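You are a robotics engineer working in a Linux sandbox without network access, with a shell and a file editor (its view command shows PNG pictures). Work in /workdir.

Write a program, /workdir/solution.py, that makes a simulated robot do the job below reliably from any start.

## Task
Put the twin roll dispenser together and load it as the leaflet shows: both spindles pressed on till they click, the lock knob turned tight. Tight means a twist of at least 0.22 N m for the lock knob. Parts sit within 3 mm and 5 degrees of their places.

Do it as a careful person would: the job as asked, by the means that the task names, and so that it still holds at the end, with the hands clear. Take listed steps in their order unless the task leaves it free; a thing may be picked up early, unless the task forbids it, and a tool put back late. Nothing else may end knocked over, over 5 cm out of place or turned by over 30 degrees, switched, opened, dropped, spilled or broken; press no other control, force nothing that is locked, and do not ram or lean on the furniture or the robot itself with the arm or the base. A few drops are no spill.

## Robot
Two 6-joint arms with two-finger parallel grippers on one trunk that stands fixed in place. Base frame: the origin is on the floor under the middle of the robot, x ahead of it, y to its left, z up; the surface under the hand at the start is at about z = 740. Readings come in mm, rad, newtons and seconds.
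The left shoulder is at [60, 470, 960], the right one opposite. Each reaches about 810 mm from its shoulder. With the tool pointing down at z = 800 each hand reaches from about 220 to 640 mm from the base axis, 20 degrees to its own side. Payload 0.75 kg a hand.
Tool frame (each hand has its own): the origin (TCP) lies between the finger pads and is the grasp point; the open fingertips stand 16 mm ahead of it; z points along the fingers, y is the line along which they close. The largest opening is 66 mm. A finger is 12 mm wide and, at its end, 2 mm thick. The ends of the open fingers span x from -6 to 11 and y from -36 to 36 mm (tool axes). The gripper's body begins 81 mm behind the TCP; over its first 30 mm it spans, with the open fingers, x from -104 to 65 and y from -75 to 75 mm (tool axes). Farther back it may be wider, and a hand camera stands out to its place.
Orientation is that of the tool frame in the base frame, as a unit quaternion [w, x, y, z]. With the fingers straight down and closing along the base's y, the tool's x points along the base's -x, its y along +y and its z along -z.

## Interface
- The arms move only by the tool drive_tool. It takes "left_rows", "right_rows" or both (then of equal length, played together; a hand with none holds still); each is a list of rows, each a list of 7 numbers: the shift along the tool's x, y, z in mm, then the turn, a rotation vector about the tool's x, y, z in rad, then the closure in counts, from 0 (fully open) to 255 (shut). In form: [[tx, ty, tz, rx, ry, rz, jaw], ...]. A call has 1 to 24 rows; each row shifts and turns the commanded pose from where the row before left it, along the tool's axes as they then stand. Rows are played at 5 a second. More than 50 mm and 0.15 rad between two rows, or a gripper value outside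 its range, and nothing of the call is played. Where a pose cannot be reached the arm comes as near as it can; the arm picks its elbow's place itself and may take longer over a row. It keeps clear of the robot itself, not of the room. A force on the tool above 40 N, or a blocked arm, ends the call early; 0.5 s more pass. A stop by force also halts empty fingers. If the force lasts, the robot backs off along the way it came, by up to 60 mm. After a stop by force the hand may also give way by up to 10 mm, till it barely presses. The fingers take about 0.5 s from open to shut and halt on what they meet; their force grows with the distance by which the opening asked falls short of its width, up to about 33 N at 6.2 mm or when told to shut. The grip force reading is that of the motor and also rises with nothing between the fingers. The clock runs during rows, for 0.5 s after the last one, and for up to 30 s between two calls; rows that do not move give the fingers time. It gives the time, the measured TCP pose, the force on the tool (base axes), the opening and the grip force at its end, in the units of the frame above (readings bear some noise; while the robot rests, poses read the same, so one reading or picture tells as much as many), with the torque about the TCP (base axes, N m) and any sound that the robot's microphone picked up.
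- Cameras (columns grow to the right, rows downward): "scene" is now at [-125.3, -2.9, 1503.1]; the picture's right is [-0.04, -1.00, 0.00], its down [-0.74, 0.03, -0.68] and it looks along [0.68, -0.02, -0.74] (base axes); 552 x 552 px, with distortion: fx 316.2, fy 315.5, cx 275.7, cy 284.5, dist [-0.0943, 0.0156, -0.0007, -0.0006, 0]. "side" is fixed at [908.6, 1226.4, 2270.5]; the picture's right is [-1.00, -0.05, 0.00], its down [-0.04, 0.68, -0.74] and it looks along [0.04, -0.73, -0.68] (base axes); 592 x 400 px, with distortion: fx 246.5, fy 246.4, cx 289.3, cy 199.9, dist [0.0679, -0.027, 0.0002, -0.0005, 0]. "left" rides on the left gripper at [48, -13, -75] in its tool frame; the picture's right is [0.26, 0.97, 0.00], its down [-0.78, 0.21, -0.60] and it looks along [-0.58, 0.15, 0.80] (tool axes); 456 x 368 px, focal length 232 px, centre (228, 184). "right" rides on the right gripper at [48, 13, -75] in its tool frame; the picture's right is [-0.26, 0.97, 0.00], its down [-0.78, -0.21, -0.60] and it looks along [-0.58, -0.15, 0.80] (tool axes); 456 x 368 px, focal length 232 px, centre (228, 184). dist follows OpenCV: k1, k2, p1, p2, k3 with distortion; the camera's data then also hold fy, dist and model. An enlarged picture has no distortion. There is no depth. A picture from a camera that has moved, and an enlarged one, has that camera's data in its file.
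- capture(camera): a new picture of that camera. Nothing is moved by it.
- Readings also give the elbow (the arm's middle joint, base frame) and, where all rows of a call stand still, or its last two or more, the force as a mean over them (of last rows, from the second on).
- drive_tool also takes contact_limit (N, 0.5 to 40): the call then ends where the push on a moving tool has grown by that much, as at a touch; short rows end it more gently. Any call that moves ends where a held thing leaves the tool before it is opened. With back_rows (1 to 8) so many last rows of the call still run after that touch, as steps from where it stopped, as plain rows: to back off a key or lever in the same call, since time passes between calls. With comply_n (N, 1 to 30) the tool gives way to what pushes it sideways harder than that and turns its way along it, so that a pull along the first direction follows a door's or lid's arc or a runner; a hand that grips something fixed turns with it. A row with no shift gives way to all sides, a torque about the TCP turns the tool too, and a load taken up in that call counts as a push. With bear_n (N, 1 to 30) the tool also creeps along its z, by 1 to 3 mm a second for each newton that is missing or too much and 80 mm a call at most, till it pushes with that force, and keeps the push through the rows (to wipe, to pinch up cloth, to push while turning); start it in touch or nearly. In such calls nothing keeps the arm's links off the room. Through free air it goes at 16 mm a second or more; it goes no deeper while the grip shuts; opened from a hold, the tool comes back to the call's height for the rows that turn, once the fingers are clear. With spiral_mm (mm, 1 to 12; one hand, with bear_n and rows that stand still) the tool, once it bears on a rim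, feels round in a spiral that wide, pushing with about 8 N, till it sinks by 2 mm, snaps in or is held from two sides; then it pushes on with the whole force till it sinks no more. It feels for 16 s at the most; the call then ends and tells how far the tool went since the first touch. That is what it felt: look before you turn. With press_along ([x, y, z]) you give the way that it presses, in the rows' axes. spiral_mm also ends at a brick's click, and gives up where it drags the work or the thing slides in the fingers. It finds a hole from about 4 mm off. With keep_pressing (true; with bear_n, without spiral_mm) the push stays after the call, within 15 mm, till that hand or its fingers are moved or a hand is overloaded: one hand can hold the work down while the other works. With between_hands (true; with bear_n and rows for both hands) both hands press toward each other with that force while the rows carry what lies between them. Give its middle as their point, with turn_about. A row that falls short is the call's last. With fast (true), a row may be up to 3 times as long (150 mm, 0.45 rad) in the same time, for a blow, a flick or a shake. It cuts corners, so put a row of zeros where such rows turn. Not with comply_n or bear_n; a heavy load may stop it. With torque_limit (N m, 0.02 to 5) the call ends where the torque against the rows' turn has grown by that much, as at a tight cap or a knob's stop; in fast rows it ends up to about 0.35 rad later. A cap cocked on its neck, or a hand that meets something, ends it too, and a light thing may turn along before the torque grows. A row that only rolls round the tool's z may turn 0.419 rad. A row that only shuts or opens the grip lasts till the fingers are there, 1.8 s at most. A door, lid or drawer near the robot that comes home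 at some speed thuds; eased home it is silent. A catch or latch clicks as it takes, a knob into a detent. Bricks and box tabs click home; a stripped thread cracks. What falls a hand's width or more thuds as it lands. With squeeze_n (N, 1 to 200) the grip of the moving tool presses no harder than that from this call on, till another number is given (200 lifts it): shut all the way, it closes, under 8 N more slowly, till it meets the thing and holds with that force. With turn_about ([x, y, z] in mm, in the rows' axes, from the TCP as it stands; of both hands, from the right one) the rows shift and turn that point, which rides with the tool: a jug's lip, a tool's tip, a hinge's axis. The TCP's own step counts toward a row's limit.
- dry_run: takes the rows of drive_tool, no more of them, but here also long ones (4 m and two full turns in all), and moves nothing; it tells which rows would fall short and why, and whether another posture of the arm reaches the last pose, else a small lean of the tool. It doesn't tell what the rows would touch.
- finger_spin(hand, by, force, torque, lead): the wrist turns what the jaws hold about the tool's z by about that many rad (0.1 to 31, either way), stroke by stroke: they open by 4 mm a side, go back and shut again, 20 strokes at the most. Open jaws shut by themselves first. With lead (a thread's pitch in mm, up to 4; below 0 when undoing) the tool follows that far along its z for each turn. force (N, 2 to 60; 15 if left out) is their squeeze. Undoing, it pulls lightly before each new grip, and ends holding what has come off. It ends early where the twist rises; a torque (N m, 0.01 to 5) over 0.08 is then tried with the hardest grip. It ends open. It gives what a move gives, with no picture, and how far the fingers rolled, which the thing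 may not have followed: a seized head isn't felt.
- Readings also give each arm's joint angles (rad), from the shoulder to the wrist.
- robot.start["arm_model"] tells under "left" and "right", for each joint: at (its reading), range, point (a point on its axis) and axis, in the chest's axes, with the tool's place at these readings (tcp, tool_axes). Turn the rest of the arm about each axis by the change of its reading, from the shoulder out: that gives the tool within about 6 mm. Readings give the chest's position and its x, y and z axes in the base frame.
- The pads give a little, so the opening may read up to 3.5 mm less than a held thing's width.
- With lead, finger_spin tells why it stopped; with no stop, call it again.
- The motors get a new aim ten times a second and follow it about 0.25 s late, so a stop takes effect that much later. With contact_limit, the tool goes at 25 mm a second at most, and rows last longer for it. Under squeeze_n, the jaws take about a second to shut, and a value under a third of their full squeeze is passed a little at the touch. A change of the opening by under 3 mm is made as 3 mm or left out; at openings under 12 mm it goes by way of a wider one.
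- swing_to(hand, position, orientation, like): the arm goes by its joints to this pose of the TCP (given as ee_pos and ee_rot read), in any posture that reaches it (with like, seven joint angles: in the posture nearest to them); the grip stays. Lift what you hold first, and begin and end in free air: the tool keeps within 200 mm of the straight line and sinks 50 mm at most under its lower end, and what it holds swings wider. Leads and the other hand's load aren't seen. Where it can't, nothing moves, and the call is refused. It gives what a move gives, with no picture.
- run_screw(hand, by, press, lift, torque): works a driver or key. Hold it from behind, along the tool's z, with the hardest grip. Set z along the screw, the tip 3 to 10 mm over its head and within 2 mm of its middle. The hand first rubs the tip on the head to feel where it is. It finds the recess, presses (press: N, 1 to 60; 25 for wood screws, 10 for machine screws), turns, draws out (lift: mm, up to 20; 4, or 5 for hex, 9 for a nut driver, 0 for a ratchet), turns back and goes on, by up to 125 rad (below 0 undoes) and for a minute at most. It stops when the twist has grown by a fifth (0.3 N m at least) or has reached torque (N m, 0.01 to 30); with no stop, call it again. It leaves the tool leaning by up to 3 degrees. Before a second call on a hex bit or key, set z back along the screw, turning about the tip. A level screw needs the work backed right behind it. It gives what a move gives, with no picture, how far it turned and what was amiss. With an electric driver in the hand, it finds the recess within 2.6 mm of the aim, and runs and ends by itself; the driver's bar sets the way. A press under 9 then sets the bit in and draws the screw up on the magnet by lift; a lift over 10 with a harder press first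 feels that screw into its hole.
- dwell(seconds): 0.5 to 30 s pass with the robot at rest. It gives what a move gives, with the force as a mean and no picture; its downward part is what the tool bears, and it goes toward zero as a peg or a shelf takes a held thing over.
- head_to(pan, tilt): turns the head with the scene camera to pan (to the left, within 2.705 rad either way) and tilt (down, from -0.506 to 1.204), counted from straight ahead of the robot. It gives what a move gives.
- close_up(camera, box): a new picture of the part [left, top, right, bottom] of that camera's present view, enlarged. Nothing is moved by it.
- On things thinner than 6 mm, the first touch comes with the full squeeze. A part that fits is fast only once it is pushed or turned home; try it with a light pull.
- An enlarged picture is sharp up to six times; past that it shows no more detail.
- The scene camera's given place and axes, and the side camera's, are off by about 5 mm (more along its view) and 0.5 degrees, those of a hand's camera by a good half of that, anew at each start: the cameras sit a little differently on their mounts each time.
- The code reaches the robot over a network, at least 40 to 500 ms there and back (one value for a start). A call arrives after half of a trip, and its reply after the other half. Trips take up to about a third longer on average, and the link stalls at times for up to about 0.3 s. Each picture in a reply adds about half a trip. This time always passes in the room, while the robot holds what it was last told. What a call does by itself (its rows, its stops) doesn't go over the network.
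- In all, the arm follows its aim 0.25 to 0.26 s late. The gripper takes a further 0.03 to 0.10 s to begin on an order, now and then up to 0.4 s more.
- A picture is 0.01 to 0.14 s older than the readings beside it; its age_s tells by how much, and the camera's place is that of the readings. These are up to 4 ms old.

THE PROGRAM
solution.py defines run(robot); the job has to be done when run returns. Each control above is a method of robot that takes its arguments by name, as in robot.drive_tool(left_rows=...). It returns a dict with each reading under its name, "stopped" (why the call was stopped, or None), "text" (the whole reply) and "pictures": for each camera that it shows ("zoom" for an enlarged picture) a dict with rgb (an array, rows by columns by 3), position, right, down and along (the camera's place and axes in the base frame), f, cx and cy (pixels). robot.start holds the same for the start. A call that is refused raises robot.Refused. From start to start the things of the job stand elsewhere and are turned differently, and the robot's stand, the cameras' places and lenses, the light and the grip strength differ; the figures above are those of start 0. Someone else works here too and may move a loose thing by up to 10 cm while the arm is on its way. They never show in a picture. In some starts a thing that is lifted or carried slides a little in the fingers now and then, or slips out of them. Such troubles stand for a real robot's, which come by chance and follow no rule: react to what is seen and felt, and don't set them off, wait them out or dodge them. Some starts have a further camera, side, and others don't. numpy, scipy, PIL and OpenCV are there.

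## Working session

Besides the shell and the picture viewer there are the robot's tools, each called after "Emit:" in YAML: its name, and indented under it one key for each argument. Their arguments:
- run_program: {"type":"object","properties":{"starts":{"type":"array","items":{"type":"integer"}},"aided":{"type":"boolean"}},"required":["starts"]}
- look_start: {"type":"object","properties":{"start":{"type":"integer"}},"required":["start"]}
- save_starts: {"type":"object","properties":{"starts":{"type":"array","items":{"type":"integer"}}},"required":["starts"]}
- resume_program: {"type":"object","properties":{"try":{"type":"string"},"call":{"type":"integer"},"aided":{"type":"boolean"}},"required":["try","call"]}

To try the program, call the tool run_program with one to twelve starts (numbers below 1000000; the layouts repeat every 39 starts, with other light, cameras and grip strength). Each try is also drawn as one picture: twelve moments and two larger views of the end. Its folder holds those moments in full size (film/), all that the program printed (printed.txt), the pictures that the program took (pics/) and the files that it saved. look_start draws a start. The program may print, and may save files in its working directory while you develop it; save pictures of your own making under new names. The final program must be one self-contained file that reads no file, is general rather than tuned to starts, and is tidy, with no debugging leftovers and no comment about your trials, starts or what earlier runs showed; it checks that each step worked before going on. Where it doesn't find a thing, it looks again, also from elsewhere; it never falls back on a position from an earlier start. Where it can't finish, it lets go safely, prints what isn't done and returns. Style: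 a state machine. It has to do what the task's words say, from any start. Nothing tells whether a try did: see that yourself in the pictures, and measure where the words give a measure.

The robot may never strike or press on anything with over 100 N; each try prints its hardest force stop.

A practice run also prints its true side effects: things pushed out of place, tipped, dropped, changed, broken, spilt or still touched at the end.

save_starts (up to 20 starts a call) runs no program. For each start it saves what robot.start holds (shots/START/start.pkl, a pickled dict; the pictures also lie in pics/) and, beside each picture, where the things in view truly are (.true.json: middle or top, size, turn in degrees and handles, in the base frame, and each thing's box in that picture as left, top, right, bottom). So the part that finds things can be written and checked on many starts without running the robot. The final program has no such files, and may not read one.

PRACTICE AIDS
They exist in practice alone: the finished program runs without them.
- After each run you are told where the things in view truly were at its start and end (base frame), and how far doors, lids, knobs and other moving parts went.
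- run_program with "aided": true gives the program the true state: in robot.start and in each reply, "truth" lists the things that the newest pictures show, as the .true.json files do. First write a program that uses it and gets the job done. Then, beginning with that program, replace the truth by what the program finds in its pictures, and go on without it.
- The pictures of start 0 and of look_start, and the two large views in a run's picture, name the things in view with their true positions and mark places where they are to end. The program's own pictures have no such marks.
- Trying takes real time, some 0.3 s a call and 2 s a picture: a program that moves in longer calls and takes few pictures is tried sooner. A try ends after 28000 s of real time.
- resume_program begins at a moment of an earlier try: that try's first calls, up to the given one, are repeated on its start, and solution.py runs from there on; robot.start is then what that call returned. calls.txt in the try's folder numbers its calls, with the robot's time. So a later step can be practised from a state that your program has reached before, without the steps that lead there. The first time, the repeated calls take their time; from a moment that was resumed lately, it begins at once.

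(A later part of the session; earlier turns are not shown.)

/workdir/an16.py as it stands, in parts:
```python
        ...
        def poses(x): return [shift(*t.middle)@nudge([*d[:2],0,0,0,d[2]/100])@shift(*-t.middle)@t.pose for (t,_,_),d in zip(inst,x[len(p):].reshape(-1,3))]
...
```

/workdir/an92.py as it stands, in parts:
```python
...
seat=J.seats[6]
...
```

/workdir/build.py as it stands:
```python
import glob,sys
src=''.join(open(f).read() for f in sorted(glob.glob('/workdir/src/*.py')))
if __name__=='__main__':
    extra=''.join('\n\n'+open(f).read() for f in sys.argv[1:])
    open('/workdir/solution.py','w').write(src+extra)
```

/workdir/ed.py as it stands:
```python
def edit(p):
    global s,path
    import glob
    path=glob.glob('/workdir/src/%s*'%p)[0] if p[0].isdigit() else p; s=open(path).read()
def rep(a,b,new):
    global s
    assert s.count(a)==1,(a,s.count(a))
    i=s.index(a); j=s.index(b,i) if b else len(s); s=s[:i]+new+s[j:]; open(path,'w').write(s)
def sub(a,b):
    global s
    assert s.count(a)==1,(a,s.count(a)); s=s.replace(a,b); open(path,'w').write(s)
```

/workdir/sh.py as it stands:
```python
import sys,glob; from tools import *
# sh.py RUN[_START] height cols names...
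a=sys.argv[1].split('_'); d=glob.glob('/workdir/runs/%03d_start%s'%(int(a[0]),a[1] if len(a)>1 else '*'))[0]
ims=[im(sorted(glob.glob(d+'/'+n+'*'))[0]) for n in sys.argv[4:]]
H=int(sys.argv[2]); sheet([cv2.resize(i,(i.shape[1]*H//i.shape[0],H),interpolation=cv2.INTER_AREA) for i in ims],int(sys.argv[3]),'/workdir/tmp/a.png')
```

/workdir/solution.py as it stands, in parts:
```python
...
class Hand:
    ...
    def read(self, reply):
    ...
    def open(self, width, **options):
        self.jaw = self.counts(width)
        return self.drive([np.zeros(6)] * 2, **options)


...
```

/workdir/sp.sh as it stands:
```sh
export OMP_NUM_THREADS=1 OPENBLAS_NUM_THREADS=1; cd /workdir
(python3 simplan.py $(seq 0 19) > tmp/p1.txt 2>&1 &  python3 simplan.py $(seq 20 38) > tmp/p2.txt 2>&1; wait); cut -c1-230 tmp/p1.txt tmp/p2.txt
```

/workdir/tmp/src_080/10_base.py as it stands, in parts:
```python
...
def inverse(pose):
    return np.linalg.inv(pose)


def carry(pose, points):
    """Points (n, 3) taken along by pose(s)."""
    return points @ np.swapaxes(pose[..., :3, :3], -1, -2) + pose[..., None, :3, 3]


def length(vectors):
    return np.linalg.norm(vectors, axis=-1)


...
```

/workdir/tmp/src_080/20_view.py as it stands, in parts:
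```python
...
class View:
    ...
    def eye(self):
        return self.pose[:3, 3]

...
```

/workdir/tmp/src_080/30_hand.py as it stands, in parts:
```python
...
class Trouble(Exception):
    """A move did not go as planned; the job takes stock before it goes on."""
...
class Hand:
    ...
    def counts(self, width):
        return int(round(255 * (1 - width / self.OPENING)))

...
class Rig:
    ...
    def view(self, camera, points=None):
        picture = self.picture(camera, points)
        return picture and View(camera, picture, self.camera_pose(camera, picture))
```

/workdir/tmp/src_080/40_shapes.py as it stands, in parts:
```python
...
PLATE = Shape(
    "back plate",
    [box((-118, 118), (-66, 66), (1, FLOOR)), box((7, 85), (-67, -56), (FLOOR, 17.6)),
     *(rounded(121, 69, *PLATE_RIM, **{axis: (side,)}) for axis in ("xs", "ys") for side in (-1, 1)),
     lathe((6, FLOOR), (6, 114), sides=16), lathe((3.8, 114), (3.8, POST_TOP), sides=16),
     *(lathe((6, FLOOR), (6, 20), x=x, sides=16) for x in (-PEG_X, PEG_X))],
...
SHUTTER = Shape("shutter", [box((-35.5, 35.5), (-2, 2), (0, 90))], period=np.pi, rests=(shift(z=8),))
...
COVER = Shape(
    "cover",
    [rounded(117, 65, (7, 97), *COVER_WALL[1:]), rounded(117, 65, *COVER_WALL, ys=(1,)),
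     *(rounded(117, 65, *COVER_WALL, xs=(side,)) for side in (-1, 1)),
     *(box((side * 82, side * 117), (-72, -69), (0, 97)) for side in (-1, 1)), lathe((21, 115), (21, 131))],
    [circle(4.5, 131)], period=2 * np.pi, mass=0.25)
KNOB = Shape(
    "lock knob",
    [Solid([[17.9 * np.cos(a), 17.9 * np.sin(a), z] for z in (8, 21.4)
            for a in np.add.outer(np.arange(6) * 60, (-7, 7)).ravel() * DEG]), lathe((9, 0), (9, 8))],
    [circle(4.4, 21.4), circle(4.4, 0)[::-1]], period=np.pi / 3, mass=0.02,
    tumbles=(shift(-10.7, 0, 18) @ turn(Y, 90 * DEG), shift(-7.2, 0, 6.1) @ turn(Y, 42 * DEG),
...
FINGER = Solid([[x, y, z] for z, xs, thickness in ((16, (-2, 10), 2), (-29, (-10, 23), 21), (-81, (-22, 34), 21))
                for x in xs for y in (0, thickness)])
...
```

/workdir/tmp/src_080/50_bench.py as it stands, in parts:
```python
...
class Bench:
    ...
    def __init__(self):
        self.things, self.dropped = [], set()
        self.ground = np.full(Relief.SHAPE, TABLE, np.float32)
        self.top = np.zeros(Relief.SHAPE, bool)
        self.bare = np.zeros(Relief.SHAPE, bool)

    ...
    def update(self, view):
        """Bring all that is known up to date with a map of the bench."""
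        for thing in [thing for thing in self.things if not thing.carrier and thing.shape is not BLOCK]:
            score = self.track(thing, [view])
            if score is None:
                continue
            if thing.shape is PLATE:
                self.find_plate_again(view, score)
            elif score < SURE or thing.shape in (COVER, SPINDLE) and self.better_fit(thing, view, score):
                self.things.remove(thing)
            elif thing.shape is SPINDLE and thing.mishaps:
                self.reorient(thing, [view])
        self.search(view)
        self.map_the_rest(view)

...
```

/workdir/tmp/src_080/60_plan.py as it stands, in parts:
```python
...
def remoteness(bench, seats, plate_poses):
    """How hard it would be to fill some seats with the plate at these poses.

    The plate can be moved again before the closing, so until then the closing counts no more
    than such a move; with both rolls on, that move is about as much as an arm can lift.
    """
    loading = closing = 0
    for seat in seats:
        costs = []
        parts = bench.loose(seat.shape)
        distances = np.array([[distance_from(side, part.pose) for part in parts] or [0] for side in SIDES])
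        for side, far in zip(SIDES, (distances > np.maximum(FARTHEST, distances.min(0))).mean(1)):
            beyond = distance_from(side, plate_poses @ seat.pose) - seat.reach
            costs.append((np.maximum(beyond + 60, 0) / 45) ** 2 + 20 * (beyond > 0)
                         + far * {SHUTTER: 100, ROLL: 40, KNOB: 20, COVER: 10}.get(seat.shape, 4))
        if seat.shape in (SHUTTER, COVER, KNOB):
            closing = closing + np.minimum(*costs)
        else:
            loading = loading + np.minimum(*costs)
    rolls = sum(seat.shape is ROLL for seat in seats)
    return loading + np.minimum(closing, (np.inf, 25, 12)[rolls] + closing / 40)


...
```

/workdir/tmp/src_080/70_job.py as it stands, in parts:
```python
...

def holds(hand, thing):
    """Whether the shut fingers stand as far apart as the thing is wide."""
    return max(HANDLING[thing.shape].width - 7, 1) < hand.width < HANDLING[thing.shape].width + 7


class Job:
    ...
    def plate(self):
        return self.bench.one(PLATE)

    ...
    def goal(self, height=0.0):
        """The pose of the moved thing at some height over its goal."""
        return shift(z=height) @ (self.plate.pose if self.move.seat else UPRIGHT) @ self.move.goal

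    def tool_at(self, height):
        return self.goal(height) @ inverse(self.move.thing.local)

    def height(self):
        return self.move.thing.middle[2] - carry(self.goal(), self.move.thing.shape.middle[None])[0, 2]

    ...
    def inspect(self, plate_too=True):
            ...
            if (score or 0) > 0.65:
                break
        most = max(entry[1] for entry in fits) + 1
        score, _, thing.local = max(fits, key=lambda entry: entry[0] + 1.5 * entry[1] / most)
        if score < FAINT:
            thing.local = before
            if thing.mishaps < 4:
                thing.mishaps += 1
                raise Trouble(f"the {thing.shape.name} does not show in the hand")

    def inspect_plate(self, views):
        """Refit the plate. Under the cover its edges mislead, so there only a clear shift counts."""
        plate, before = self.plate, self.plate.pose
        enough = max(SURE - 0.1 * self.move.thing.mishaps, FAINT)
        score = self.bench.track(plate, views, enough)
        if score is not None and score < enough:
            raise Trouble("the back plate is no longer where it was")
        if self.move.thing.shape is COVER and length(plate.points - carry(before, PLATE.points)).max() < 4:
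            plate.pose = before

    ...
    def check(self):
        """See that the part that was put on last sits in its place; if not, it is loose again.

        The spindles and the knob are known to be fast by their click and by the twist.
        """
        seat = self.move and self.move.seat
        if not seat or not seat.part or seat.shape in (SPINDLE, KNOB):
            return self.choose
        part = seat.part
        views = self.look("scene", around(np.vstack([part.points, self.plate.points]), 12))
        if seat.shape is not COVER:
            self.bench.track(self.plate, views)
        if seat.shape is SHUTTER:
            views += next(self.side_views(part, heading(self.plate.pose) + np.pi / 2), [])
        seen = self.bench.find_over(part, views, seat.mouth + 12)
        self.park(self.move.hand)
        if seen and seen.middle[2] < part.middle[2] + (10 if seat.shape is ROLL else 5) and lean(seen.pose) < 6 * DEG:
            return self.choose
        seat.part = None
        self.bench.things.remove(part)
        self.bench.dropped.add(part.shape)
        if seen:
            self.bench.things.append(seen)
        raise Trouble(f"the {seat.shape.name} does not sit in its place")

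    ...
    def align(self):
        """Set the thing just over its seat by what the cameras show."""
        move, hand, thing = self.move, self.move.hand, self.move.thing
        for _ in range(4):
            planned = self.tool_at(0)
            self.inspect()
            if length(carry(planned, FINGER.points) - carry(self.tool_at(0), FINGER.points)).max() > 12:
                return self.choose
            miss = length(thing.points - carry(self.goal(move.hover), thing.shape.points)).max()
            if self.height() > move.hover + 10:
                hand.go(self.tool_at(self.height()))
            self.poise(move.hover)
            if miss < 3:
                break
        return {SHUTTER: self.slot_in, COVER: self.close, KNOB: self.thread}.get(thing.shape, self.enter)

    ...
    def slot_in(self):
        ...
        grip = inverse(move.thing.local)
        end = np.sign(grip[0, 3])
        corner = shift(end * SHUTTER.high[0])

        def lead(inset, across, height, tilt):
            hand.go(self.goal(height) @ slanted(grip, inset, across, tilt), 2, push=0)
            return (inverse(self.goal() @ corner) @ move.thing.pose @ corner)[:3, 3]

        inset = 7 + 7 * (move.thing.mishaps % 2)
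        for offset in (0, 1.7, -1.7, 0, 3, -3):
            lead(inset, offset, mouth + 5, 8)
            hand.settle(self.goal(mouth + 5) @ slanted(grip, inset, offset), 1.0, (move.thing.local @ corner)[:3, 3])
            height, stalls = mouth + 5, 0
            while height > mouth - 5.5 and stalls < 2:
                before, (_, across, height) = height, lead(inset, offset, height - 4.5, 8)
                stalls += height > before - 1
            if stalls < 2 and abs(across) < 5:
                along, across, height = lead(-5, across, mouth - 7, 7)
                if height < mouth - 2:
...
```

```bash
cd /workdir && python3 sh.py 80_297 480 3 pics/586_zoom.png pics/588_zoom.png pics/589_zoom.png pics/598_zoom.png pics/600_zoom.png pics/604_zoom.png; ls runs/080_start297/film
```

```text
00_0s.png
01_42s.png
02_89s.png
03_143s.png
04_218s.png
05_311s.png
06_478s.png
07_662s.png
08_865s.png
09_1016s.png
10_1187s.png
11_1357s.png
```

View /workdir/tmp/a.png

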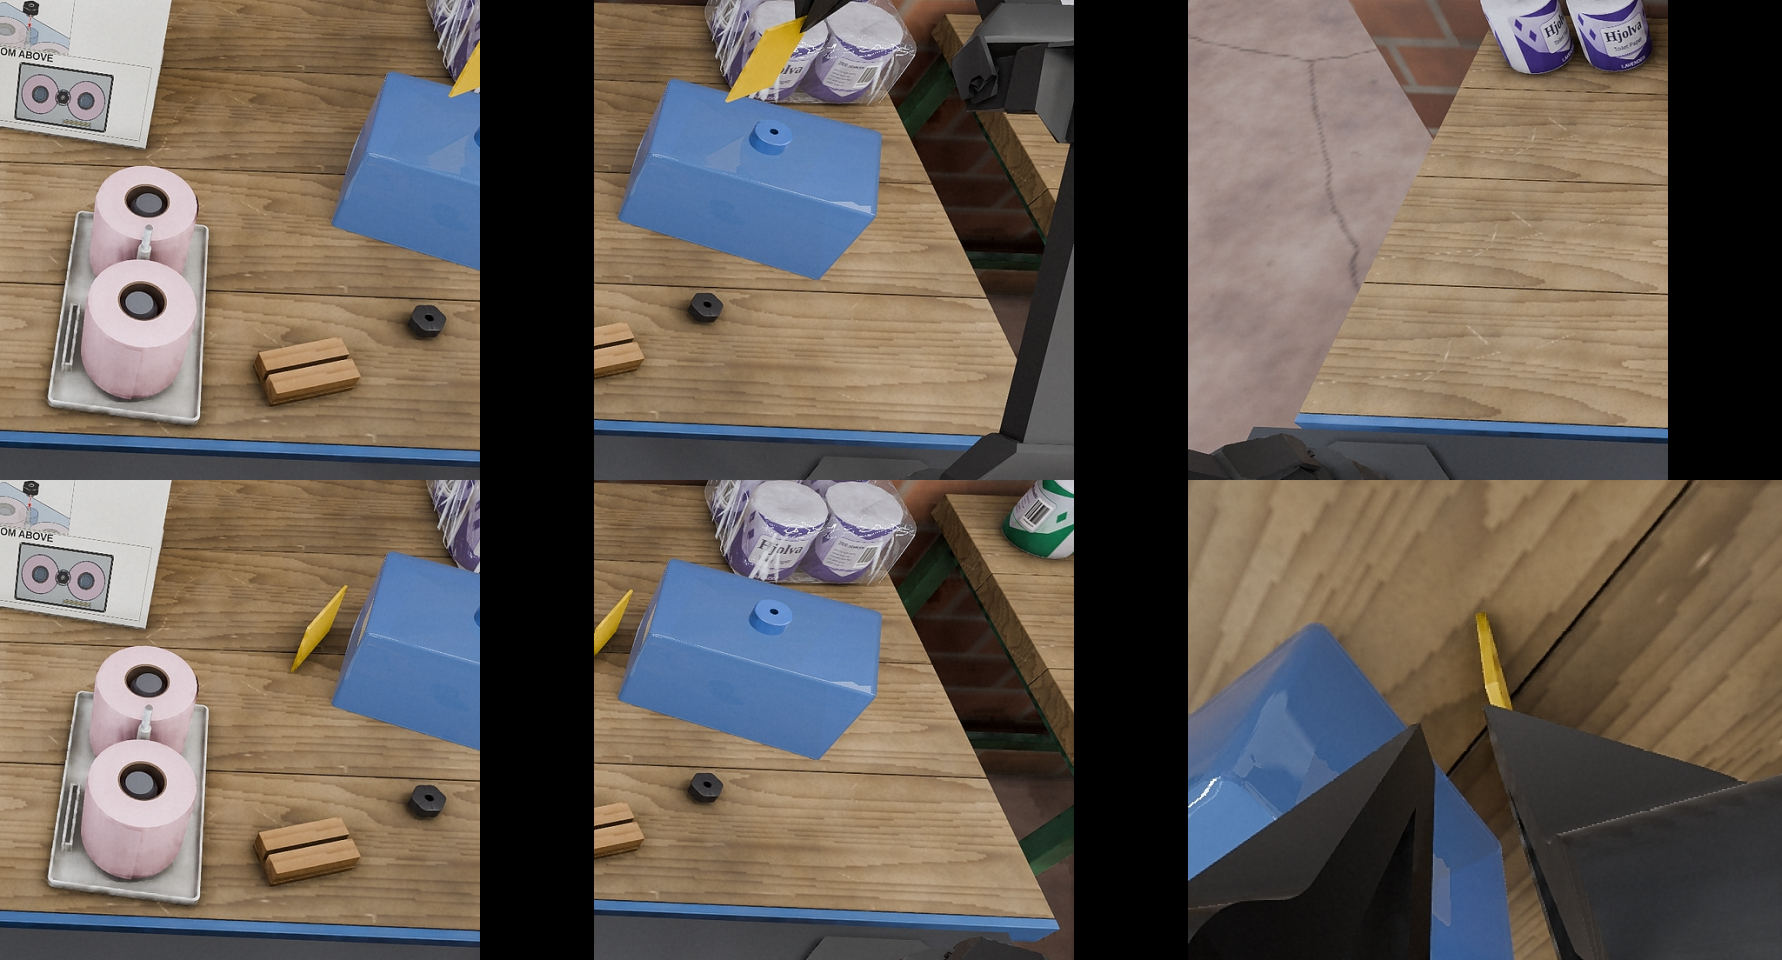

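```bash
cd /workdir && cat > e.py <<'EOF'
from ed import *
edit('70')
sub('''def holds(hand, thing):''','''def apart(body, one, other):
    """How far a body's corners lie apart, at most, between two poses."""
    return length(carry(one, body.points) - carry(other, body.points)).max()


def holds(hand, thing):''')
sub('''                raise Trouble(f"the {thing.shape.name} does not show in the hand")
''','''                raise Trouble(f"the {thing.shape.name} does not show in the hand")
        # Close over the slot the edges behind the shutter mislead, so there only a clear shift counts.
        if thing.shape is SHUTTER and self.height() < self.move.hover + 10 and apart(SHUTTER, before, thing.local) < 8:
            thing.local = before
''')
sub("length(plate.points - carry(before, PLATE.points)).max() < 4","apart(PLATE, before, plate.pose) < 4")
sub("length(carry(planned, FINGER.points) - carry(self.tool_at(0), FINGER.points)).max() > 12","apart(FINGER, planned, self.tool_at(0)) > 12")
sub("length(thing.points - carry(self.goal(move.hover), thing.shape.points)).max()","apart(thing.shape, thing.pose, self.goal(move.hover))")
sub('''        inset = 7 + 7 * (move.thing.mishaps % 2)
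        for offset in (0, 1.7, -1.7, 0, 3, -3):
''','''        first = 7 + 7 * (move.thing.mishaps % 2)
        for inset, offset in ((first, 0), (12, 1.7), (12, -1.7), (12, 0), (12, 3), (12, -3)):
''')
edit('50')
sub('''        self.things, self.dropped = [], set()
''','''        self.things, self.dropped, self.eye = [], set(), np.zeros(3)
''')
sub('''        """Bring all that is known up to date with a map of the bench."""
''','''        """Bring all that is known up to date with a map of the bench."""
        self.eye = view.eye
''')
edit('60')
sub('''        if seat.shape in (SHUTTER, COVER, KNOB):
            closing''','''        if seat.shape is SHUTTER:
            # Where the scene camera sees the shutter edge-on, it hardly shows how that lies in the fingers.
            aside = carry(inverse(plate_poses @ seat.pose), bench.eye[None])[..., 0, 1]
            closing = closing + np.interp(abs(aside), (80, 180), (4, 0))
        if seat.shape in (SHUTTER, COVER, KNOB):
            closing''')
EOF
python3 e.py && python3 build.py && awk 'length>120' src/*; cat simplan.py | head -40; python3 an92.py | grep chosen
```

```text
import build,sys,time,tools; exec(build.src)
exec(open('viz.py').read())
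np.set_printoptions(precision=2,suppress=True,linewidth=200)
class FakeRobot:
    Refused=Exception
    def __init__(s,k): s.start=tools.load(k)
def setup(k):
    J=Job(FakeRobot(k)); tr=tools.truth(k); B=J.bench; B.things=from_truth(tr)
    import an24; b=an24.Bench(); b.outline_top(an24.smap(k)); B.top=b.top
    for t in B.things: t.oriented=True
    for t in tr:
        if 'leaflet' in t['name']:
            s=t['size']; B.ground=Relief(B.ground,[(shift(*t['centre'][:2],TABLE)@turn(Z,t['yaw']*DEG),box((-s[0]/2,s[0]/2),(-s[1]/2,s[1]/2),(0,t['foot_top_z'][1]-TABLE)))],3).heights
    B.bare=B.top&(B.ground<=TABLE)
    for h in J.rig.hands.values(): h.q=PARKED.copy()
    return J
def play(k):
    J=setup(k); out=[]; t0=time.time()
    for n in range(26):
        try:
            if not J.empty: break
            J.choose()
        except Trouble as e: out.append('FAIL '+str(e)); break
        m=J.move; t=m.thing; tool=J.goal()@m.grip
        ab={PLATE:'P',SPINDLE:'s',RING:'r',ROLL:'R',SHUTTER:'Sh',COVER:'C',KNOB:'k'}[t.shape]
        d='%s%s'%(ab,'<' if m.hand.side=='left' else '>')+('%.0f'%m.cost if m.cost>2.5 else '')
        if m.rise>18: d+='^'
        if not m.seat: d='['+d+' %d,%d'%tuple(m.goal[:2,3])+(' %d°'%(wrap(heading(m.goal)-heading(t.pose))/DEG) if t.shape is PLATE else '')+']'
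        P=Planner(J.rig,J.bench,t).carrying(m,t.pose@m.grip)[0]; q=m.hand.joints(P); tl=lean(P@inverse(m.grip)).max()/DEG
        if t.shape is PLATE and J.bench.mass(t)>.5: d+='M%.2f'%J.bench.mass(t)
        b=burden(m.hand.side,q,J.bench.mass(t))
        if b.max()>10.6: d+='B%.1f,%.1f'%(b[0],b.max())
        if t.shape is not SPINDLE and tl>5: d+='t%.0f'%tl
        out.append(d); t.put_on(J.plate if m.seat else None); t.pose=J.goal()
        if m.seat: m.seat.part=t
    print(k,'%.0fs'%(time.time()-t0),' '.join(out),flush=True)
if __name__=='__main__':
    for k in (map(int,sys.argv[1:]) if len(sys.argv)>1 else range(39)): play(k)
chosen [-0.83  0.26 -0.97] [ 0.1   0.55 -0.22] plate [393.41 -89.14 811.5 ] 174.36466399834183
chosen [-0.83  0.26 -0.97] [ 0.1   0.55 -0.22] plate [393.24 -89.14 811.5 ] 174.35190228391434
chosen [-0.83  0.26 -0.97] [ 0.1   0.55 -0.22] plate [393.23 -89.15 811.5 ] 174.3506263495226
chosen [-0.83  0.26 -0.97] [ 0.1   0.55 -0.22] plate [393.24 -89.16 811.5 ] 174.35444022551079
```

```bash
cd /workdir && sed -i 's/    for t in B.things: t.oriented=True/    for t in B.things: t.oriented=True\n    B.eye=np.array([-125.,0,1503])/; s/        if m.rise>18: d+=.^./&\n        if t.shape is SHUTTER: d+="e%.0f"%abs(carry(inverse(J.goal()),J.bench.eye[None])[0,1])/' simplan.py && cp tmp/sp_new.txt tmp/sp_prev.txt; time bash sp.sh > tmp/sp_new.txt; diff <(sed 's/^\([0-9]*\) [0-9]*s/\1/' tmp/sp_prev.txt) <(sed 's/^\([0-9]*\) [0-9]*s/\1/; s/\(Sh[<>][0-9]*\)e[0-9]*/\1/' tmp/sp_new.txt) | grep '^[<>]' | cut -c1-200; grep -o 'Sh[<>][0-9]*e[0-9]*' tmp/sp_new.txt | sed 's/.*e//' | sort -n | tr '\n' ' '; grep -c FAIL tmp/sp_new.txt
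```

```text
< 3 [R<3 540,570] [s<4 405,548] [s<4 308,390] [P>14 420,120 0°] s< s<4 r< r< R<^ R<^ Sh<13 [P<6 480,-90 9°]M0.74B8.5,12.3 [C>3 600,-480] C> k>
> 3 [R<3 360,555] [s<4 480,548] [s<4 329,416] [P>14 420,120 0°] s< [s<4 308,420] s< r< r< R<^ R<^ Sh<13 [P<6 480,-90 9°]M0.74B8.5,12.3 [C>3 600,-480] C> k>
< 7 [r<3 570,450] [s<4 424,600] [P>13 345,90 0°] s< [s<4 450,472] s< r< r< R<^ [P<6 390,-45 -99°]M0.59B9.4,10.8 [R<11 345,360] R<^ Sh> C> k>
< 8 [R<3 585,435] [r>3 375,-645] [P>24 405,45 -40°] s> s< r< r> R<^ [P<3 345,-75 49°]M0.59B10.0,10.8 R<^ Sh> C> k>
< 9 [P<20 420,525 -9°]B10.8,10.8 s< [s>4 360,-142] s< r< r< R<^ [R<5 375,180] R<^ [P<7 450,-60 -100°]M0.71B5.7,11.6 Sh> C> k>
< 10 [P<16 465,90 -30°] s< [s<4 435,518] s< r< r< R<^ [k>3 405,-390] [P<5 390,-45 -49°]M0.59B9.7,10.8 R<^ Sh> C> k>
< 11 [R<3 615,600] [P<21 525,345 0°]B10.9,10.9 s< s< r< r< R<^ R<^ [k<7 480,540] [P<6 420,30 90°]M0.71 Sh> C> k<
> 7 [r<3 570,450] [s<4 424,600] [P>13 345,90 0°] s< [s<4 450,472] s< r< r< R<^ [P<7 345,-75 -180°]M0.59B9.9,11.1 [R<11 420,345] R<^ Sh> C> k>
> 8 [R<3 390,480] [r<3 570,465] [P>20 405,45 -40°] s> s< r< r< R<^ [P<3 345,-75 49°]M0.59B10.0,10.8 R<^ Sh> C> k>
> 9 [P<20 420,525 -9°]B10.8,10.8 s< [s>4 360,-142] s< r< r< R<^ [R<5 375,180] R<^ [k>3 465,-525] [P<7 405,-30 170°]M0.71B7.7,11.1 Sh> C> k>
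> 10 [P<16 465,90 -30°] s< [s<4 435,518] s< r< r< R<^ [k>3 405,-390] [P<9 390,-45 -49°]M0.59B9.7,10.8 R<^ Sh> C> k>
> 11 [R<3 420,645] [s<4 540,652] [P>17 420,90 99°] s< [s<4 344,446] s< r< r< R<^ R<^ [k<7 480,345] [P<3 420,30 0°]M0.71 Sh>5 C> k<
< 14 [R<3 540,435] [r<3 570,300] [P>17 390,150 90°]B9.4,10.7 s> s< r< r< R<^ [R<6 405,450] R<^ [P< 390,-30 0°]M0.71B7.9,10.9 Sh> C> k>
< 15 [s<4 409,329] [s<4 525,517] [P>15 390,45 40°] s< s< r< r< [R<6 345,345] R<^ [k>3 405,-660] [P<3 345,-75 40°]M0.59B9.7,10.8 [R<6 390,240] R<^ Sh> C> k>
< 16 [r<3 450,390] [s<5 555,353] [P>18 450,75 -49°] s< s< r< r<3 R<^ [R<5 420,330] R<^ [P<3 435,-90 -29°]M0.71B9.7,11.7 Sh> C> k>
> 14 [R<3 600,450] [r<3 435,450] [P>17 390,150 90°]B9.4,10.7 s> s< r< r< R<^ [R<6 405,450] R<^ [P< 390,-30 0°]M0.71B7.9,10.9 Sh> C> k>
> 15 [r<3 525,480] [s<4 424,329] [P>16 345,45 -90°] s< s< r< r< [R<6 330,360] R<^ [k>3 405,-615] [P>6 345,-90 -180°]M0.59B10.6,10.6 [R<6 390,240] R<^ Sh> C> k>
> 16 [R<3 465,435] [r<3 450,315] [s<5 641,374] [P>16 420,105 -9°] s< s< r< r> R<^ [R<5 510,360] R<^ [P<4 435,-105 -59°]M0.71B9.7,12.0 Sh> C> k>
< 20 [s<4 424,374] [P>16 420,120 -40°] s< [s<7 439,344] s< r< r< R<^ [P<5 390,-45 -59°]M0.59B8.7,10.8 R<^ [P> 390,-75 0°]M0.71 Sh> C> k>
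< 21 [s<4 465,503] [P<19 345,195 9°] s< [s>8 431,-270] s> r< r< R<^ [P<6 390,-45 -99°]M0.59B7.5,10.8 R<^ Sh> C> k>
> 20 [s<4 424,374] [P>16 420,120 -40°] s< [s<7 439,344] s< r< r< R<^ [k>3 405,-645] [P<5 345,-75 -149°]M0.59B10.0,11.0 R<^ Sh> C> k>
> 21 [s<4 465,503] [P<19 345,195 9°] s< [s>8 431,-270] s> r< r< R<^ [P<6 345,-75 -180°]M0.59B8.2,10.9 R<^ Sh> C> k>
< 24 [r<3 435,585] [r<3 540,270] [s<4 510,458] [P>14 360,90 0°] s< s< r< r<^ R<^ R<^ [P< 360,-30 -9°]M0.71 Sh> C> k>
> 24 [r<3 420,525] [r<3 510,510] [s<4 308,600] [P>14 360,90 0°] s< s< r< r< R<^ R<^ [P< 360,-30 -9°]M0.71 Sh> C> k>
< 34 [s<4 435,548] [P<15 360,75 90°] s< [s<5 349,509] s< r< r< R<^ [P<5 390,-45 -80°]M0.59B9.5,10.8 R<^ Sh> C> k>
< 35 [r<3 570,450] [s<4 439,540] [s<4 349,525] [P>14 390,75 0°] s< s<4 r< r< R<^ [R<5 495,465] R<^ [P< 390,-30 0°]M0.71B9.1,10.9 Sh> C> k>
< 36 [r<3 510,375] [r<3 420,480] [R<4 540,525] [P>17 450,135 -20°]B9.6,10.8 s< [s<10 349,284] s< r< r< R<^ R<^ [P<5 450,-105 -59°]M0.71B9.5,12.1 Sh> C> k>
> 34 [s<4 435,548] [P<15 360,75 90°] s< [s<5 349,509] s< r< r< R<^ [P<9 390,-45 -80°]M0.59B9.5,10.8 R<^ Sh> C> k>
> 35 [r<3 420,465] [s<4 454,540] [s<4 345,458] [P>14 390,75 0°] s< [s<4 454,555] s< r< r< R<^ [R<5 495,465] R<^ [P< 390,-30 0°]M0.71B9.1,10.9 Sh> C> k>
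> 36 [r<3 435,360] [r<3 570,480] [R<4 390,525] [P>17 450,135 -20°]B9.6,10.8 s< [s<10 360,323] s<4 r< r< R<^ R<^ [P<4 390,-105 40°]M0.71B9.5,11.7 Sh> C> k>
1 8 185 189 234 351 367 392 392 393 394 394 407 408 410 410 412 424 451 451 452 453 469 469 472 472 484 514 519 523 527 527 530 543 545 551 552 552 575 0
real	6m21.081s
user	11m16.668s
sys	0m56.269s
```

```bash
cd /workdir && python3 build.py && rm -rf tmp/src_081 && cp -r src tmp/src_081 && cp solution.py tmp/solution_081.py && python3 -m pyflakes solution.py 2>&1 | head -5; python3 -c "import ast;ast.parse(open('solution.py').read())" && wc solution.py
```

```text
python3.13: No module named pyflakes
  2572  14965 124270 solution.py
```

Emit:
run_program:
  starts: [327,328,332,333,336,346,348,358,359,360,361,362]

```text
start 327: the program ran to its end; ended at 1364 s after 713 calls; force stops 0; side effects: none; picture: runs/082_start327/film.png
truly, at the start (base frame, mm): back plate middle [494.0, -212.0, 811.0], turned 8.0 degrees; dispenser cover middle [574.0, -526.0, 805.0], turned 143.0 degrees; shutter middle [331.0, -389.0, 793.0], turned -107.0 degrees; brake ring middle [348.0, 188.0, 745.0], turned 150.0 degrees; pink toilet roll middle [575.0, 18.0, 789.0], turned -161.0 degrees; brake ring middle [504.0, 272.0, 745.0], turned -139.0 degrees; pink toilet roll middle [692.0, 220.0, 789.0], turned -84.0 degrees; lock knob middle [292.0, -215.0, 751.0], turned 90.0 degrees; roll spindle middle [323.0, 67.0, 758.0], turned 95.0 degrees; roll spindle middle [451.0, 123.0, 758.0], turned 102.0 degrees; slotted block middle [331.0, -389.0, 754.0], turned -107.0 degrees
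truly, at the end (base frame, mm): back plate middle [390.0, -49.0, 811.0], turned -63.0 degrees; dispenser cover middle [390.0, -48.0, 809.0], turned -63.0 degrees; shutter middle [356.0, -118.0, 789.0], turned 117.0 degrees; brake ring middle [362.0, 7.0, 749.0], turned 27.0 degrees; pink toilet roll middle [360.0, 7.0, 803.0], turned -6.0 degrees; brake ring middle [418.0, -105.0, 749.0], turned 53.0 degrees; pink toilet roll middle [417.0, -104.0, 803.0], turned 61.0 degrees; lock knob middle [390.0, -49.0, 886.0], turned -56.0 degrees; roll spindle middle [418.0, -105.0, 796.0], turned -104.0 degrees; roll spindle middle [362.0, 7.0, 796.0], turned -176.0 degrees; slotted block middle [330.0, -388.0, 754.0], turned -107.0 degrees
Setback: the spindle is no longer where it was.
The dispenser is put together and loaded.

start 328: the program ran to its end; ended at 1352 s after 683 calls; force stops 0; side effects: none; picture: runs/082_start328/film.png
truly, at the start (base frame, mm): back plate middle [574.0, -250.0, 811.0], turned 77.0 degrees; dispenser cover middle [522.0, -609.0, 805.0], turned 7.0 degrees; shutter middle [397.0, -404.0, 793.0], turned -79.0 degrees; brake ring middle [490.0, -61.0, 745.0], turned -87.0 degrees; pink toilet roll middle [461.0, 257.0, 789.0], turned -145.0 degrees; brake ring middle [363.0, 124.0, 745.0], turned 57.0 degrees; pink toilet roll middle [656.0, 275.0, 789.0], turned 12.0 degrees; lock knob middle [289.0, -591.0, 751.0], turned 150.0 degrees; roll spindle middle [473.0, 35.0, 758.0], turned -22.0 degrees; roll spindle middle [333.0, 237.0, 758.0], turned -112.0 degrees; slotted block middle [397.0, -404.0, 754.0], turned -79.0 degrees
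truly, at the end (base frame, mm): back plate middle [386.0, -142.0, 811.0], turned 86.0 degrees; dispenser cover middle [385.0, -143.0, 809.0], turned 86.0 degrees; shutter middle [451.0, -100.0, 789.0], turned -94.0 degrees; brake ring middle [381.0, -205.0, 749.0], turned -60.0 degrees; pink toilet roll middle [382.0, -206.0, 803.0], turned 146.0 degrees; brake ring middle [390.0, -80.0, 749.0], turned -6.0 degrees; pink toilet roll middle [389.0, -80.0, 803.0], turned 56.0 degrees; lock knob middle [386.0, -142.0, 886.0], turned 88.0 degrees; roll spindle middle [390.0, -79.0, 796.0], turned 64.0 degrees; roll spindle middle [381.0, -205.0, 796.0], turned -123.0 degrees; slotted block middle [394.0, -405.0, 754.0], turned -78.0 degrees
The dispenser is put together and loaded.

start 332: the program ran to its end; ended at 1192 s after 658 calls; force stops 0; side effects: none; picture: runs/082_start332/film.png
truly, at the start (base frame, mm): back plate middle [511.0, -123.0, 811.0], turned -77.0 degrees; dispenser cover middle [518.0, -461.0, 805.0], turned 107.0 degrees; shutter middle [361.0, -355.0, 793.0], turned -90.0 degrees; brake ring middle [335.0, 243.0, 745.0], turned 111.0 degrees; pink toilet roll middle [318.0, -56.0, 789.0], turned 171.0 degrees; brake ring middle [551.0, 102.0, 745.0], turned 121.0 degrees; pink toilet roll middle [612.0, 290.0, 789.0], turned 178.0 degrees; lock knob middle [277.0, -245.0, 751.0], turned -54.0 degrees; roll spindle middle [440.0, 144.0, 758.0], turned -138.0 degrees; roll spindle middle [641.0, 188.0, 758.0], turned 2.0 degrees; slotted block middle [361.0, -355.0, 754.0], turned -90.0 degrees
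truly, at the end (base frame, mm): back plate middle [342.0, -13.0, 811.0], turned -92.0 degrees; dispenser cover middle [341.0, -13.0, 809.0], turned -92.0 degrees; shutter middle [277.0, -57.0, 789.0], turned -92.0 degrees; brake ring middle [344.0, 50.0, 749.0], turned 2.0 degrees; pink toilet roll middle [338.0, -76.0, 803.0], turned 86.0 degrees; brake ring middle [340.0, -75.0, 749.0], turned -150.0 degrees; pink toilet roll middle [342.0, 51.0, 803.0], turned 26.0 degrees; lock knob middle [342.0, -13.0, 886.0], turned -178.0 degrees; roll spindle middle [344.0, 50.0, 796.0], turned -62.0 degrees; roll spindle middle [340.0, -76.0, 796.0], turned -150.0 degrees
Setback: the spindle is no longer where it was.
The dispenser is put together and loaded.

start 333: the program ran to its end; ended at 1317 s after 692 calls; force stops 0; side effects: none; picture: runs/082_start333/film.png
truly, at the start (base frame, mm): back plate middle [469.0, -53.0, 811.0], turned -95.0 degrees; dispenser cover middle [576.0, -412.0, 805.0], turned 150.0 degrees; shutter middle [355.0, -336.0, 793.0], turned -78.0 degrees; brake ring middle [299.0, 17.0, 745.0], turned -75.0 degrees; pink toilet roll middle [489.0, 199.0, 789.0], turned -90.0 degrees; brake ring middle [449.0, 373.0, 745.0], turned -79.0 degrees; pink toilet roll middle [629.0, 300.0, 789.0], turned 5.0 degrees; lock knob middle [267.0, -330.0, 751.0], turned 71.0 degrees; roll spindle middle [616.0, -104.0, 758.0], turned -45.0 degrees; roll spindle middle [366.0, 187.0, 758.0], turned -170.0 degrees; slotted block middle [355.0, -336.0, 754.0], turned -78.0 degrees
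truly, at the end (base frame, mm): back plate middle [346.0, -17.0, 811.0], turned -96.0 degrees; dispenser cover middle [346.0, -17.0, 809.0], turned -95.0 degrees; shutter middle [280.0, -56.0, 789.0], turned 84.0 degrees; brake ring middle [340.0, -79.0, 749.0], turned 113.0 degrees; pink toilet roll middle [342.0, -80.0, 803.0], turned -73.0 degrees; brake ring middle [351.0, 46.0, 749.0], turned -174.0 degrees; pink toilet roll middle [353.0, 45.0, 803.0], turned 2.0 degrees; lock knob middle [346.0, -17.0, 886.0], turned 133.0 degrees; roll spindle middle [340.0, -80.0, 796.0], turned -115.0 degrees; roll spindle middle [352.0, 46.0, 796.0], turned 16.0 degrees
Setback: the roll is no longer where it was.
Setback: the lock knob does not catch the thread.
The dispenser is put together and loaded.

start 336: the program ran to its end; ended at 1426 s after 751 calls; force stops 0; side effects: none; picture: runs/082_start336/film.png
truly, at the start (base frame, mm): back plate middle [524.0, -126.0, 811.0], turned -86.0 degrees; dispenser cover middle [552.0, -465.0, 805.0], turned 70.0 degrees; shutter middle [318.0, -263.0, 793.0], turned -75.0 degrees; brake ring middle [281.0, 150.0, 745.0], turned 35.0 degrees; pink toilet roll middle [534.0, 94.0, 789.0], turned -79.0 degrees; brake ring middle [358.0, 54.0, 745.0], turned 71.0 degrees; pink toilet roll middle [392.0, 354.0, 789.0], turned -36.0 degrees; lock knob middle [385.0, -400.0, 751.0], turned -27.0 degrees; roll spindle middle [374.0, 177.0, 758.0], turned 82.0 degrees; roll spindle middle [640.0, 394.0, 758.0], turned 100.0 degrees; slotted block middle [318.0, -263.0, 754.0], turned -75.0 degrees
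truly, at the end (base frame, mm): back plate middle [408.0, -151.0, 811.0], turned 133.0 degrees; dispenser cover middle [407.0, -151.0, 809.0], turned 133.0 degrees; shutter middle [422.0, -75.0, 789.0], turned 133.0 degrees; brake ring middle [365.0, -105.0, 749.0], turned -9.0 degrees; pink toilet roll middle [365.0, -107.0, 803.0], turned -24.0 degrees; brake ring middle [450.0, -197.0, 749.0], turned -126.0 degrees; pink toilet roll middle [450.0, -197.0, 803.0], turned -143.0 degrees; lock knob middle [408.0, -151.0, 886.0], turned -137.0 degrees; roll spindle middle [451.0, -197.0, 796.0], turned -115.0 degrees; roll spindle middle [365.0, -105.0, 796.0], turned 85.0 degrees
The dispenser is put together and loaded.

start 346: the program ran to its end; ended at 1272 s after 676 calls; force stops 0; side effects: none; picture: runs/082_start346/film.png
truly, at the start (base frame, mm): back plate middle [424.0, 8.0, 811.0], turned 171.0 degrees; dispenser cover middle [559.0, -347.0, 805.0], turned -60.0 degrees; shutter middle [361.0, -197.0, 793.0], turned -120.0 degrees; brake ring middle [303.0, 460.0, 745.0], turned 8.0 degrees; pink toilet roll middle [542.0, 313.0, 789.0], turned -102.0 degrees; brake ring middle [395.0, 399.0, 745.0], turned -95.0 degrees; pink toilet roll middle [575.0, 489.0, 789.0], turned 103.0 degrees; lock knob middle [384.0, -378.0, 751.0], turned -123.0 degrees; roll spindle middle [522.0, 143.0, 758.0], turned -178.0 degrees; roll spindle middle [356.0, 158.0, 758.0], turned -2.0 degrees; slotted block middle [361.0, -197.0, 754.0], turned -120.0 degrees; dispenser leaflet middle [727.0, 126.0, 873.0], turned -91.0 degrees
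truly, at the end (base frame, mm): back plate middle [337.0, -2.0, 811.0], turned -88.0 degrees; dispenser cover middle [337.0, -2.0, 809.0], turned -87.0 degrees; shutter middle [278.0, -50.0, 789.0], turned 92.0 degrees; brake ring middle [340.0, -64.0, 749.0], turned 100.0 degrees; pink toilet roll middle [342.0, -65.0, 803.0], turned 154.0 degrees; brake ring middle [335.0, 61.0, 749.0], turned 162.0 degrees; pink toilet roll middle [334.0, 62.0, 803.0], turned 135.0 degrees; lock knob middle [337.0, -2.0, 886.0], turned -44.0 degrees; roll spindle middle [340.0, -65.0, 796.0], turned -167.0 degrees; roll spindle middle [334.0, 61.0, 796.0], turned 27.0 degrees
The dispenser is put together and loaded.

start 348: the program ran to its end; ended at 1554 s after 775 calls; force stops 0; side effects: none; picture: runs/082_start348/film.png
truly, at the start (base frame, mm): back plate middle [564.0, -197.0, 811.0], turned 71.0 degrees; dispenser cover middle [626.0, -517.0, 805.0], turned 43.0 degrees; shutter middle [397.0, -343.0, 793.0], turned -80.0 degrees; brake ring middle [406.0, 201.0, 745.0], turned 71.0 degrees; pink toilet roll middle [527.0, 55.0, 789.0], turned 86.0 degrees; brake ring middle [364.0, 107.0, 745.0], turned -153.0 degrees; pink toilet roll middle [611.0, 267.0, 789.0], turned 12.0 degrees; lock knob middle [403.0, -442.0, 751.0], turned 71.0 degrees; roll spindle middle [359.0, -9.0, 758.0], turned 133.0 degrees; roll spindle middle [657.0, 41.0, 758.0], turned -85.0 degrees; slotted block middle [397.0, -343.0, 754.0], turned -80.0 degrees
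truly, at the end (base frame, mm): back plate middle [414.0, -74.0, 811.0], turned -80.0 degrees; dispenser cover middle [415.0, -75.0, 809.0], turned -80.0 degrees; shutter middle [362.0, -130.0, 789.0], turned 100.0 degrees; brake ring middle [403.0, -12.0, 749.0], turned 95.0 degrees; pink toilet roll middle [403.0, -11.0, 803.0], turned 52.0 degrees; brake ring middle [426.0, -137.0, 749.0], turned -84.0 degrees; pink toilet roll middle [426.0, -136.0, 803.0], turned 111.0 degrees; lock knob middle [414.0, -74.0, 886.0], turned 176.0 degrees; roll spindle middle [403.0, -12.0, 796.0], turned 84.0 degrees; roll spindle middle [425.0, -136.0, 796.0], turned -56.0 degrees
Setback: the brake ring is no longer where it was.
Setback: the brake ring is no longer where it was.
The dispenser is put together and loaded.

start 358: the program ran to its end; ended at 859 s after 454 calls; force stops 0; side effects: none; picture: runs/082_start358/film.png
truly, at the start (base frame, mm): back plate middle [467.0, -77.0, 811.0], turned -83.0 degrees; dispenser cover middle [564.0, -379.0, 805.0], turned -13.0 degrees; shutter middle [299.0, -291.0, 793.0], turned -127.0 degrees; brake ring middle [302.0, 58.0, 745.0], turned -43.0 degrees; pink toilet roll middle [536.0, 151.0, 789.0], turned -17.0 degrees; brake ring middle [328.0, 311.0, 745.0], turned 60.0 degrees; pink toilet roll middle [739.0, 298.0, 789.0], turned -83.0 degrees; lock knob middle [387.0, -410.0, 751.0], turned 112.0 degrees; roll spindle middle [365.0, 176.0, 758.0], turned -28.0 degrees; roll spindle middle [495.0, 320.0, 758.0], turned -56.0 degrees; slotted block middle [299.0, -291.0, 754.0], turned -127.0 degrees
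truly, at the end (base frame, mm): back plate middle [349.0, -45.0, 811.0], turned -84.0 degrees; dispenser cover middle [564.0, -379.0, 805.0], turned -13.0 degrees; shutter middle [299.0, -291.0, 793.0], turned -127.0 degrees; brake ring middle [341.0, 18.0, 749.0], turned 21.0 degrees; pink toilet roll middle [357.0, -107.0, 803.0], turned -12.0 degrees; brake ring middle [355.0, -108.0, 749.0], turned -38.0 degrees; pink toilet roll middle [835.0, 273.0, 789.0], turned -86.0 degrees; lock knob middle [387.0, -410.0, 751.0], turned 112.0 degrees; roll spindle middle [342.0, 18.0, 796.0], turned 29.0 degrees; roll spindle middle [355.0, -108.0, 796.0], turned -152.0 degrees
Setback: the roll is no longer where it was.
Setback: there is no way to fit the roll.
Setback: there is no way to fit the roll.
Setback: there is no way to fit the roll.
Setback: there is no way to fit the roll.
Setback: there is no way to fit the roll.
Setback: there is no way to fit the roll.
Setback: there is no way to fit the roll.
Setback: there is no way to fit the roll.
Setback: there is no way to fit the roll.
Setback: there is no way to fit the roll.
Setback: there is no way to fit the roll.
Not done: roll, shutter, cover, lock knob.

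start 359: the program ran to its end; ended at 1248 s after 671 calls; force stops 0; side effects: none; picture: runs/082_start359/film.png
truly, at the start (base frame, mm): back plate middle [538.0, -211.0, 811.0], turned 81.0 degrees; dispenser cover middle [523.0, -522.0, 805.0], turned 97.0 degrees; shutter middle [355.0, -356.0, 793.0], turned -87.0 degrees; brake ring middle [368.0, 192.0, 745.0], turned -138.0 degrees; pink toilet roll middle [475.0, 47.0, 789.0], turned -161.0 degrees; brake ring middle [294.0, -8.0, 745.0], turned 168.0 degrees; pink toilet roll middle [489.0, 243.0, 789.0], turned 107.0 degrees; lock knob middle [285.0, -388.0, 751.0], turned -46.0 degrees; roll spindle middle [343.0, 319.0, 758.0], turned -118.0 degrees; roll spindle middle [360.0, -237.0, 758.0], turned 149.0 degrees; slotted block middle [355.0, -356.0, 754.0], turned -87.0 degrees
truly, at the end (base frame, mm): back plate middle [364.0, -27.0, 811.0], turned -79.0 degrees; dispenser cover middle [364.0, -27.0, 809.0], turned -79.0 degrees; shutter middle [312.0, -83.0, 789.0], turned -79.0 degrees; brake ring middle [375.0, -89.0, 749.0], turned -52.0 degrees; pink toilet roll middle [350.0, 35.0, 803.0], turned 76.0 degrees; brake ring middle [352.0, 35.0, 749.0], turned 133.0 degrees; pink toilet roll middle [377.0, -87.0, 803.0], turned -158.0 degrees; lock knob middle [364.0, -27.0, 886.0], turned -73.0 degrees; roll spindle middle [375.0, -89.0, 796.0], turned -78.0 degrees; roll spindle middle [352.0, 35.0, 796.0], turned 174.0 degrees; slotted block middle [358.0, -356.0, 754.0], turned -87.0 degrees
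The dispenser is put together and loaded.

start 360: the program ran to its end; ended at 1297 s after 693 calls; force stops 0; side effects: none; picture: runs/082_start360/film.png
truly, at the start (base frame, mm): back plate middle [583.0, -27.0, 811.0], turned 105.0 degrees; dispenser cover middle [556.0, -342.0, 805.0], turned -93.0 degrees; shutter middle [417.0, -237.0, 793.0], turned -99.0 degrees; brake ring middle [359.0, 72.0, 745.0], turned -32.0 degrees; pink toilet roll middle [494.0, 230.0, 789.0], turned 84.0 degrees; brake ring middle [575.0, 467.0, 745.0], turned 85.0 degrees; pink toilet roll middle [679.0, 294.0, 789.0], turned 160.0 degrees; lock knob middle [330.0, -229.0, 751.0], turned -162.0 degrees; roll spindle middle [414.0, -96.0, 758.0], turned -61.0 degrees; roll spindle middle [374.0, 319.0, 758.0], turned -71.0 degrees; slotted block middle [417.0, -237.0, 754.0], turned -99.0 degrees
truly, at the end (base frame, mm): back plate middle [405.0, -37.0, 811.0], turned -85.0 degrees; dispenser cover middle [405.0, -37.0, 809.0], turned -85.0 degrees; shutter middle [345.0, -89.0, 789.0], turned 95.0 degrees; brake ring middle [399.0, 26.0, 749.0], turned -150.0 degrees; pink toilet roll middle [399.0, 24.0, 803.0], turned -59.0 degrees; brake ring middle [410.0, -100.0, 749.0], turned -75.0 degrees; pink toilet roll middle [412.0, -101.0, 803.0], turned 178.0 degrees; lock knob middle [405.0, -37.0, 886.0], turned -121.0 degrees; roll spindle middle [410.0, -100.0, 796.0], turned -123.0 degrees; roll spindle middle [399.0, 26.0, 796.0], turned 78.0 degrees
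The dispenser is put together and loaded.

start 361: the program ran to its end; ended at 1282 s after 649 calls; force stops 0; side effects: none; picture: runs/082_start361/film.png
truly, at the start (base frame, mm): back plate middle [503.0, 52.0, 811.0], turned -98.0 degrees; dispenser cover middle [574.0, -307.0, 805.0], turned -21.0 degrees; shutter middle [371.0, -195.0, 793.0], turned -105.0 degrees; brake ring middle [325.0, 133.0, 745.0], turned 69.0 degrees; pink toilet roll middle [560.0, 269.0, 789.0], turned 96.0 degrees; brake ring middle [413.0, 428.0, 745.0], turned -80.0 degrees; pink toilet roll middle [534.0, 471.0, 789.0], turned 98.0 degrees; lock knob middle [281.0, -198.0, 751.0], turned 142.0 degrees; roll spindle middle [333.0, -51.0, 758.0], turned 96.0 degrees; roll spindle middle [414.0, 314.0, 758.0], turned -48.0 degrees; slotted block middle [371.0, -195.0, 754.0], turned -105.0 degrees
truly, at the end (base frame, mm): back plate middle [403.0, -29.0, 811.0], turned -40.0 degrees; dispenser cover middle [403.0, -29.0, 809.0], turned -40.0 degrees; shutter middle [399.0, -105.0, 789.0], turned 140.0 degrees; brake ring middle [355.0, 11.0, 749.0], turned 55.0 degrees; pink toilet roll middle [354.0, 10.0, 803.0], turned 73.0 degrees; brake ring middle [452.0, -69.0, 749.0], turned 107.0 degrees; pink toilet roll middle [452.0, -71.0, 803.0], turned 75.0 degrees; lock knob middle [403.0, -29.0, 886.0], turned -63.0 degrees; roll spindle middle [354.0, 11.0, 796.0], turned 51.0 degrees; roll spindle middle [451.0, -69.0, 796.0], turned -146.0 degrees
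Setback: the left hand was stopped: stopped in row 7 (left hand): the held thing left the tool; the commanded pose is now the measured one.
The dispenser is put together and loaded.

start 362: the program ran to its end; ended at 1309 s after 682 calls; force stops 0; side effects: none; picture: runs/082_start362/film.png
truly, at the start (base frame, mm): back plate middle [556.0, -72.0, 811.0], turned 175.0 degrees; dispenser cover middle [445.0, -435.0, 805.0], turned -86.0 degrees; shutter middle [429.0, -238.0, 793.0], turned -77.0 degrees; brake ring middle [348.0, 350.0, 745.0], turned -145.0 degrees; pink toilet roll middle [422.0, 184.0, 789.0], turned -169.0 degrees; brake ring middle [428.0, 490.0, 745.0], turned 75.0 degrees; pink toilet roll middle [569.0, 444.0, 789.0], turned -15.0 degrees; lock knob middle [329.0, -160.0, 751.0], turned -167.0 degrees; roll spindle middle [353.0, 44.0, 758.0], turned 111.0 degrees; roll spindle middle [551.0, 165.0, 758.0], turned 132.0 degrees; slotted block middle [429.0, -238.0, 754.0], turned -77.0 degrees
truly, at the end (base frame, mm): back plate middle [387.0, 66.0, 811.0], turned -96.0 degrees; dispenser cover middle [387.0, 67.0, 809.0], turned -96.0 degrees; shutter middle [321.0, 27.0, 789.0], turned 84.0 degrees; brake ring middle [381.0, 4.0, 749.0], turned 150.0 degrees; pink toilet roll middle [393.0, 129.0, 803.0], turned -176.0 degrees; brake ring middle [395.0, 129.0, 749.0], turned 98.0 degrees; pink toilet roll middle [383.0, 3.0, 803.0], turned 152.0 degrees; lock knob middle [387.0, 66.0, 886.0], turned 139.0 degrees; roll spindle middle [380.0, 3.0, 796.0], turned -163.0 degrees; roll spindle middle [394.0, 129.0, 796.0], turned 40.0 degrees
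Setback: the roll is no longer where it was.
The dispenser is put together and loaded.
```

```bash
cd /workdir && cmp solution.py tmp/solution_081.py && echo "solution.py is the tried build" && cmp solution.py runs/082_start358/solution.py && ls runs | tail -14 | tr '\n' ' '
```

```text
solution.py is the tried build
080_start298 080_start299 082_start327 082_start328 082_start332 082_start333 082_start336 082_start346 082_start348 082_start358 082_start359 082_start360 082_start361 082_start362 
```

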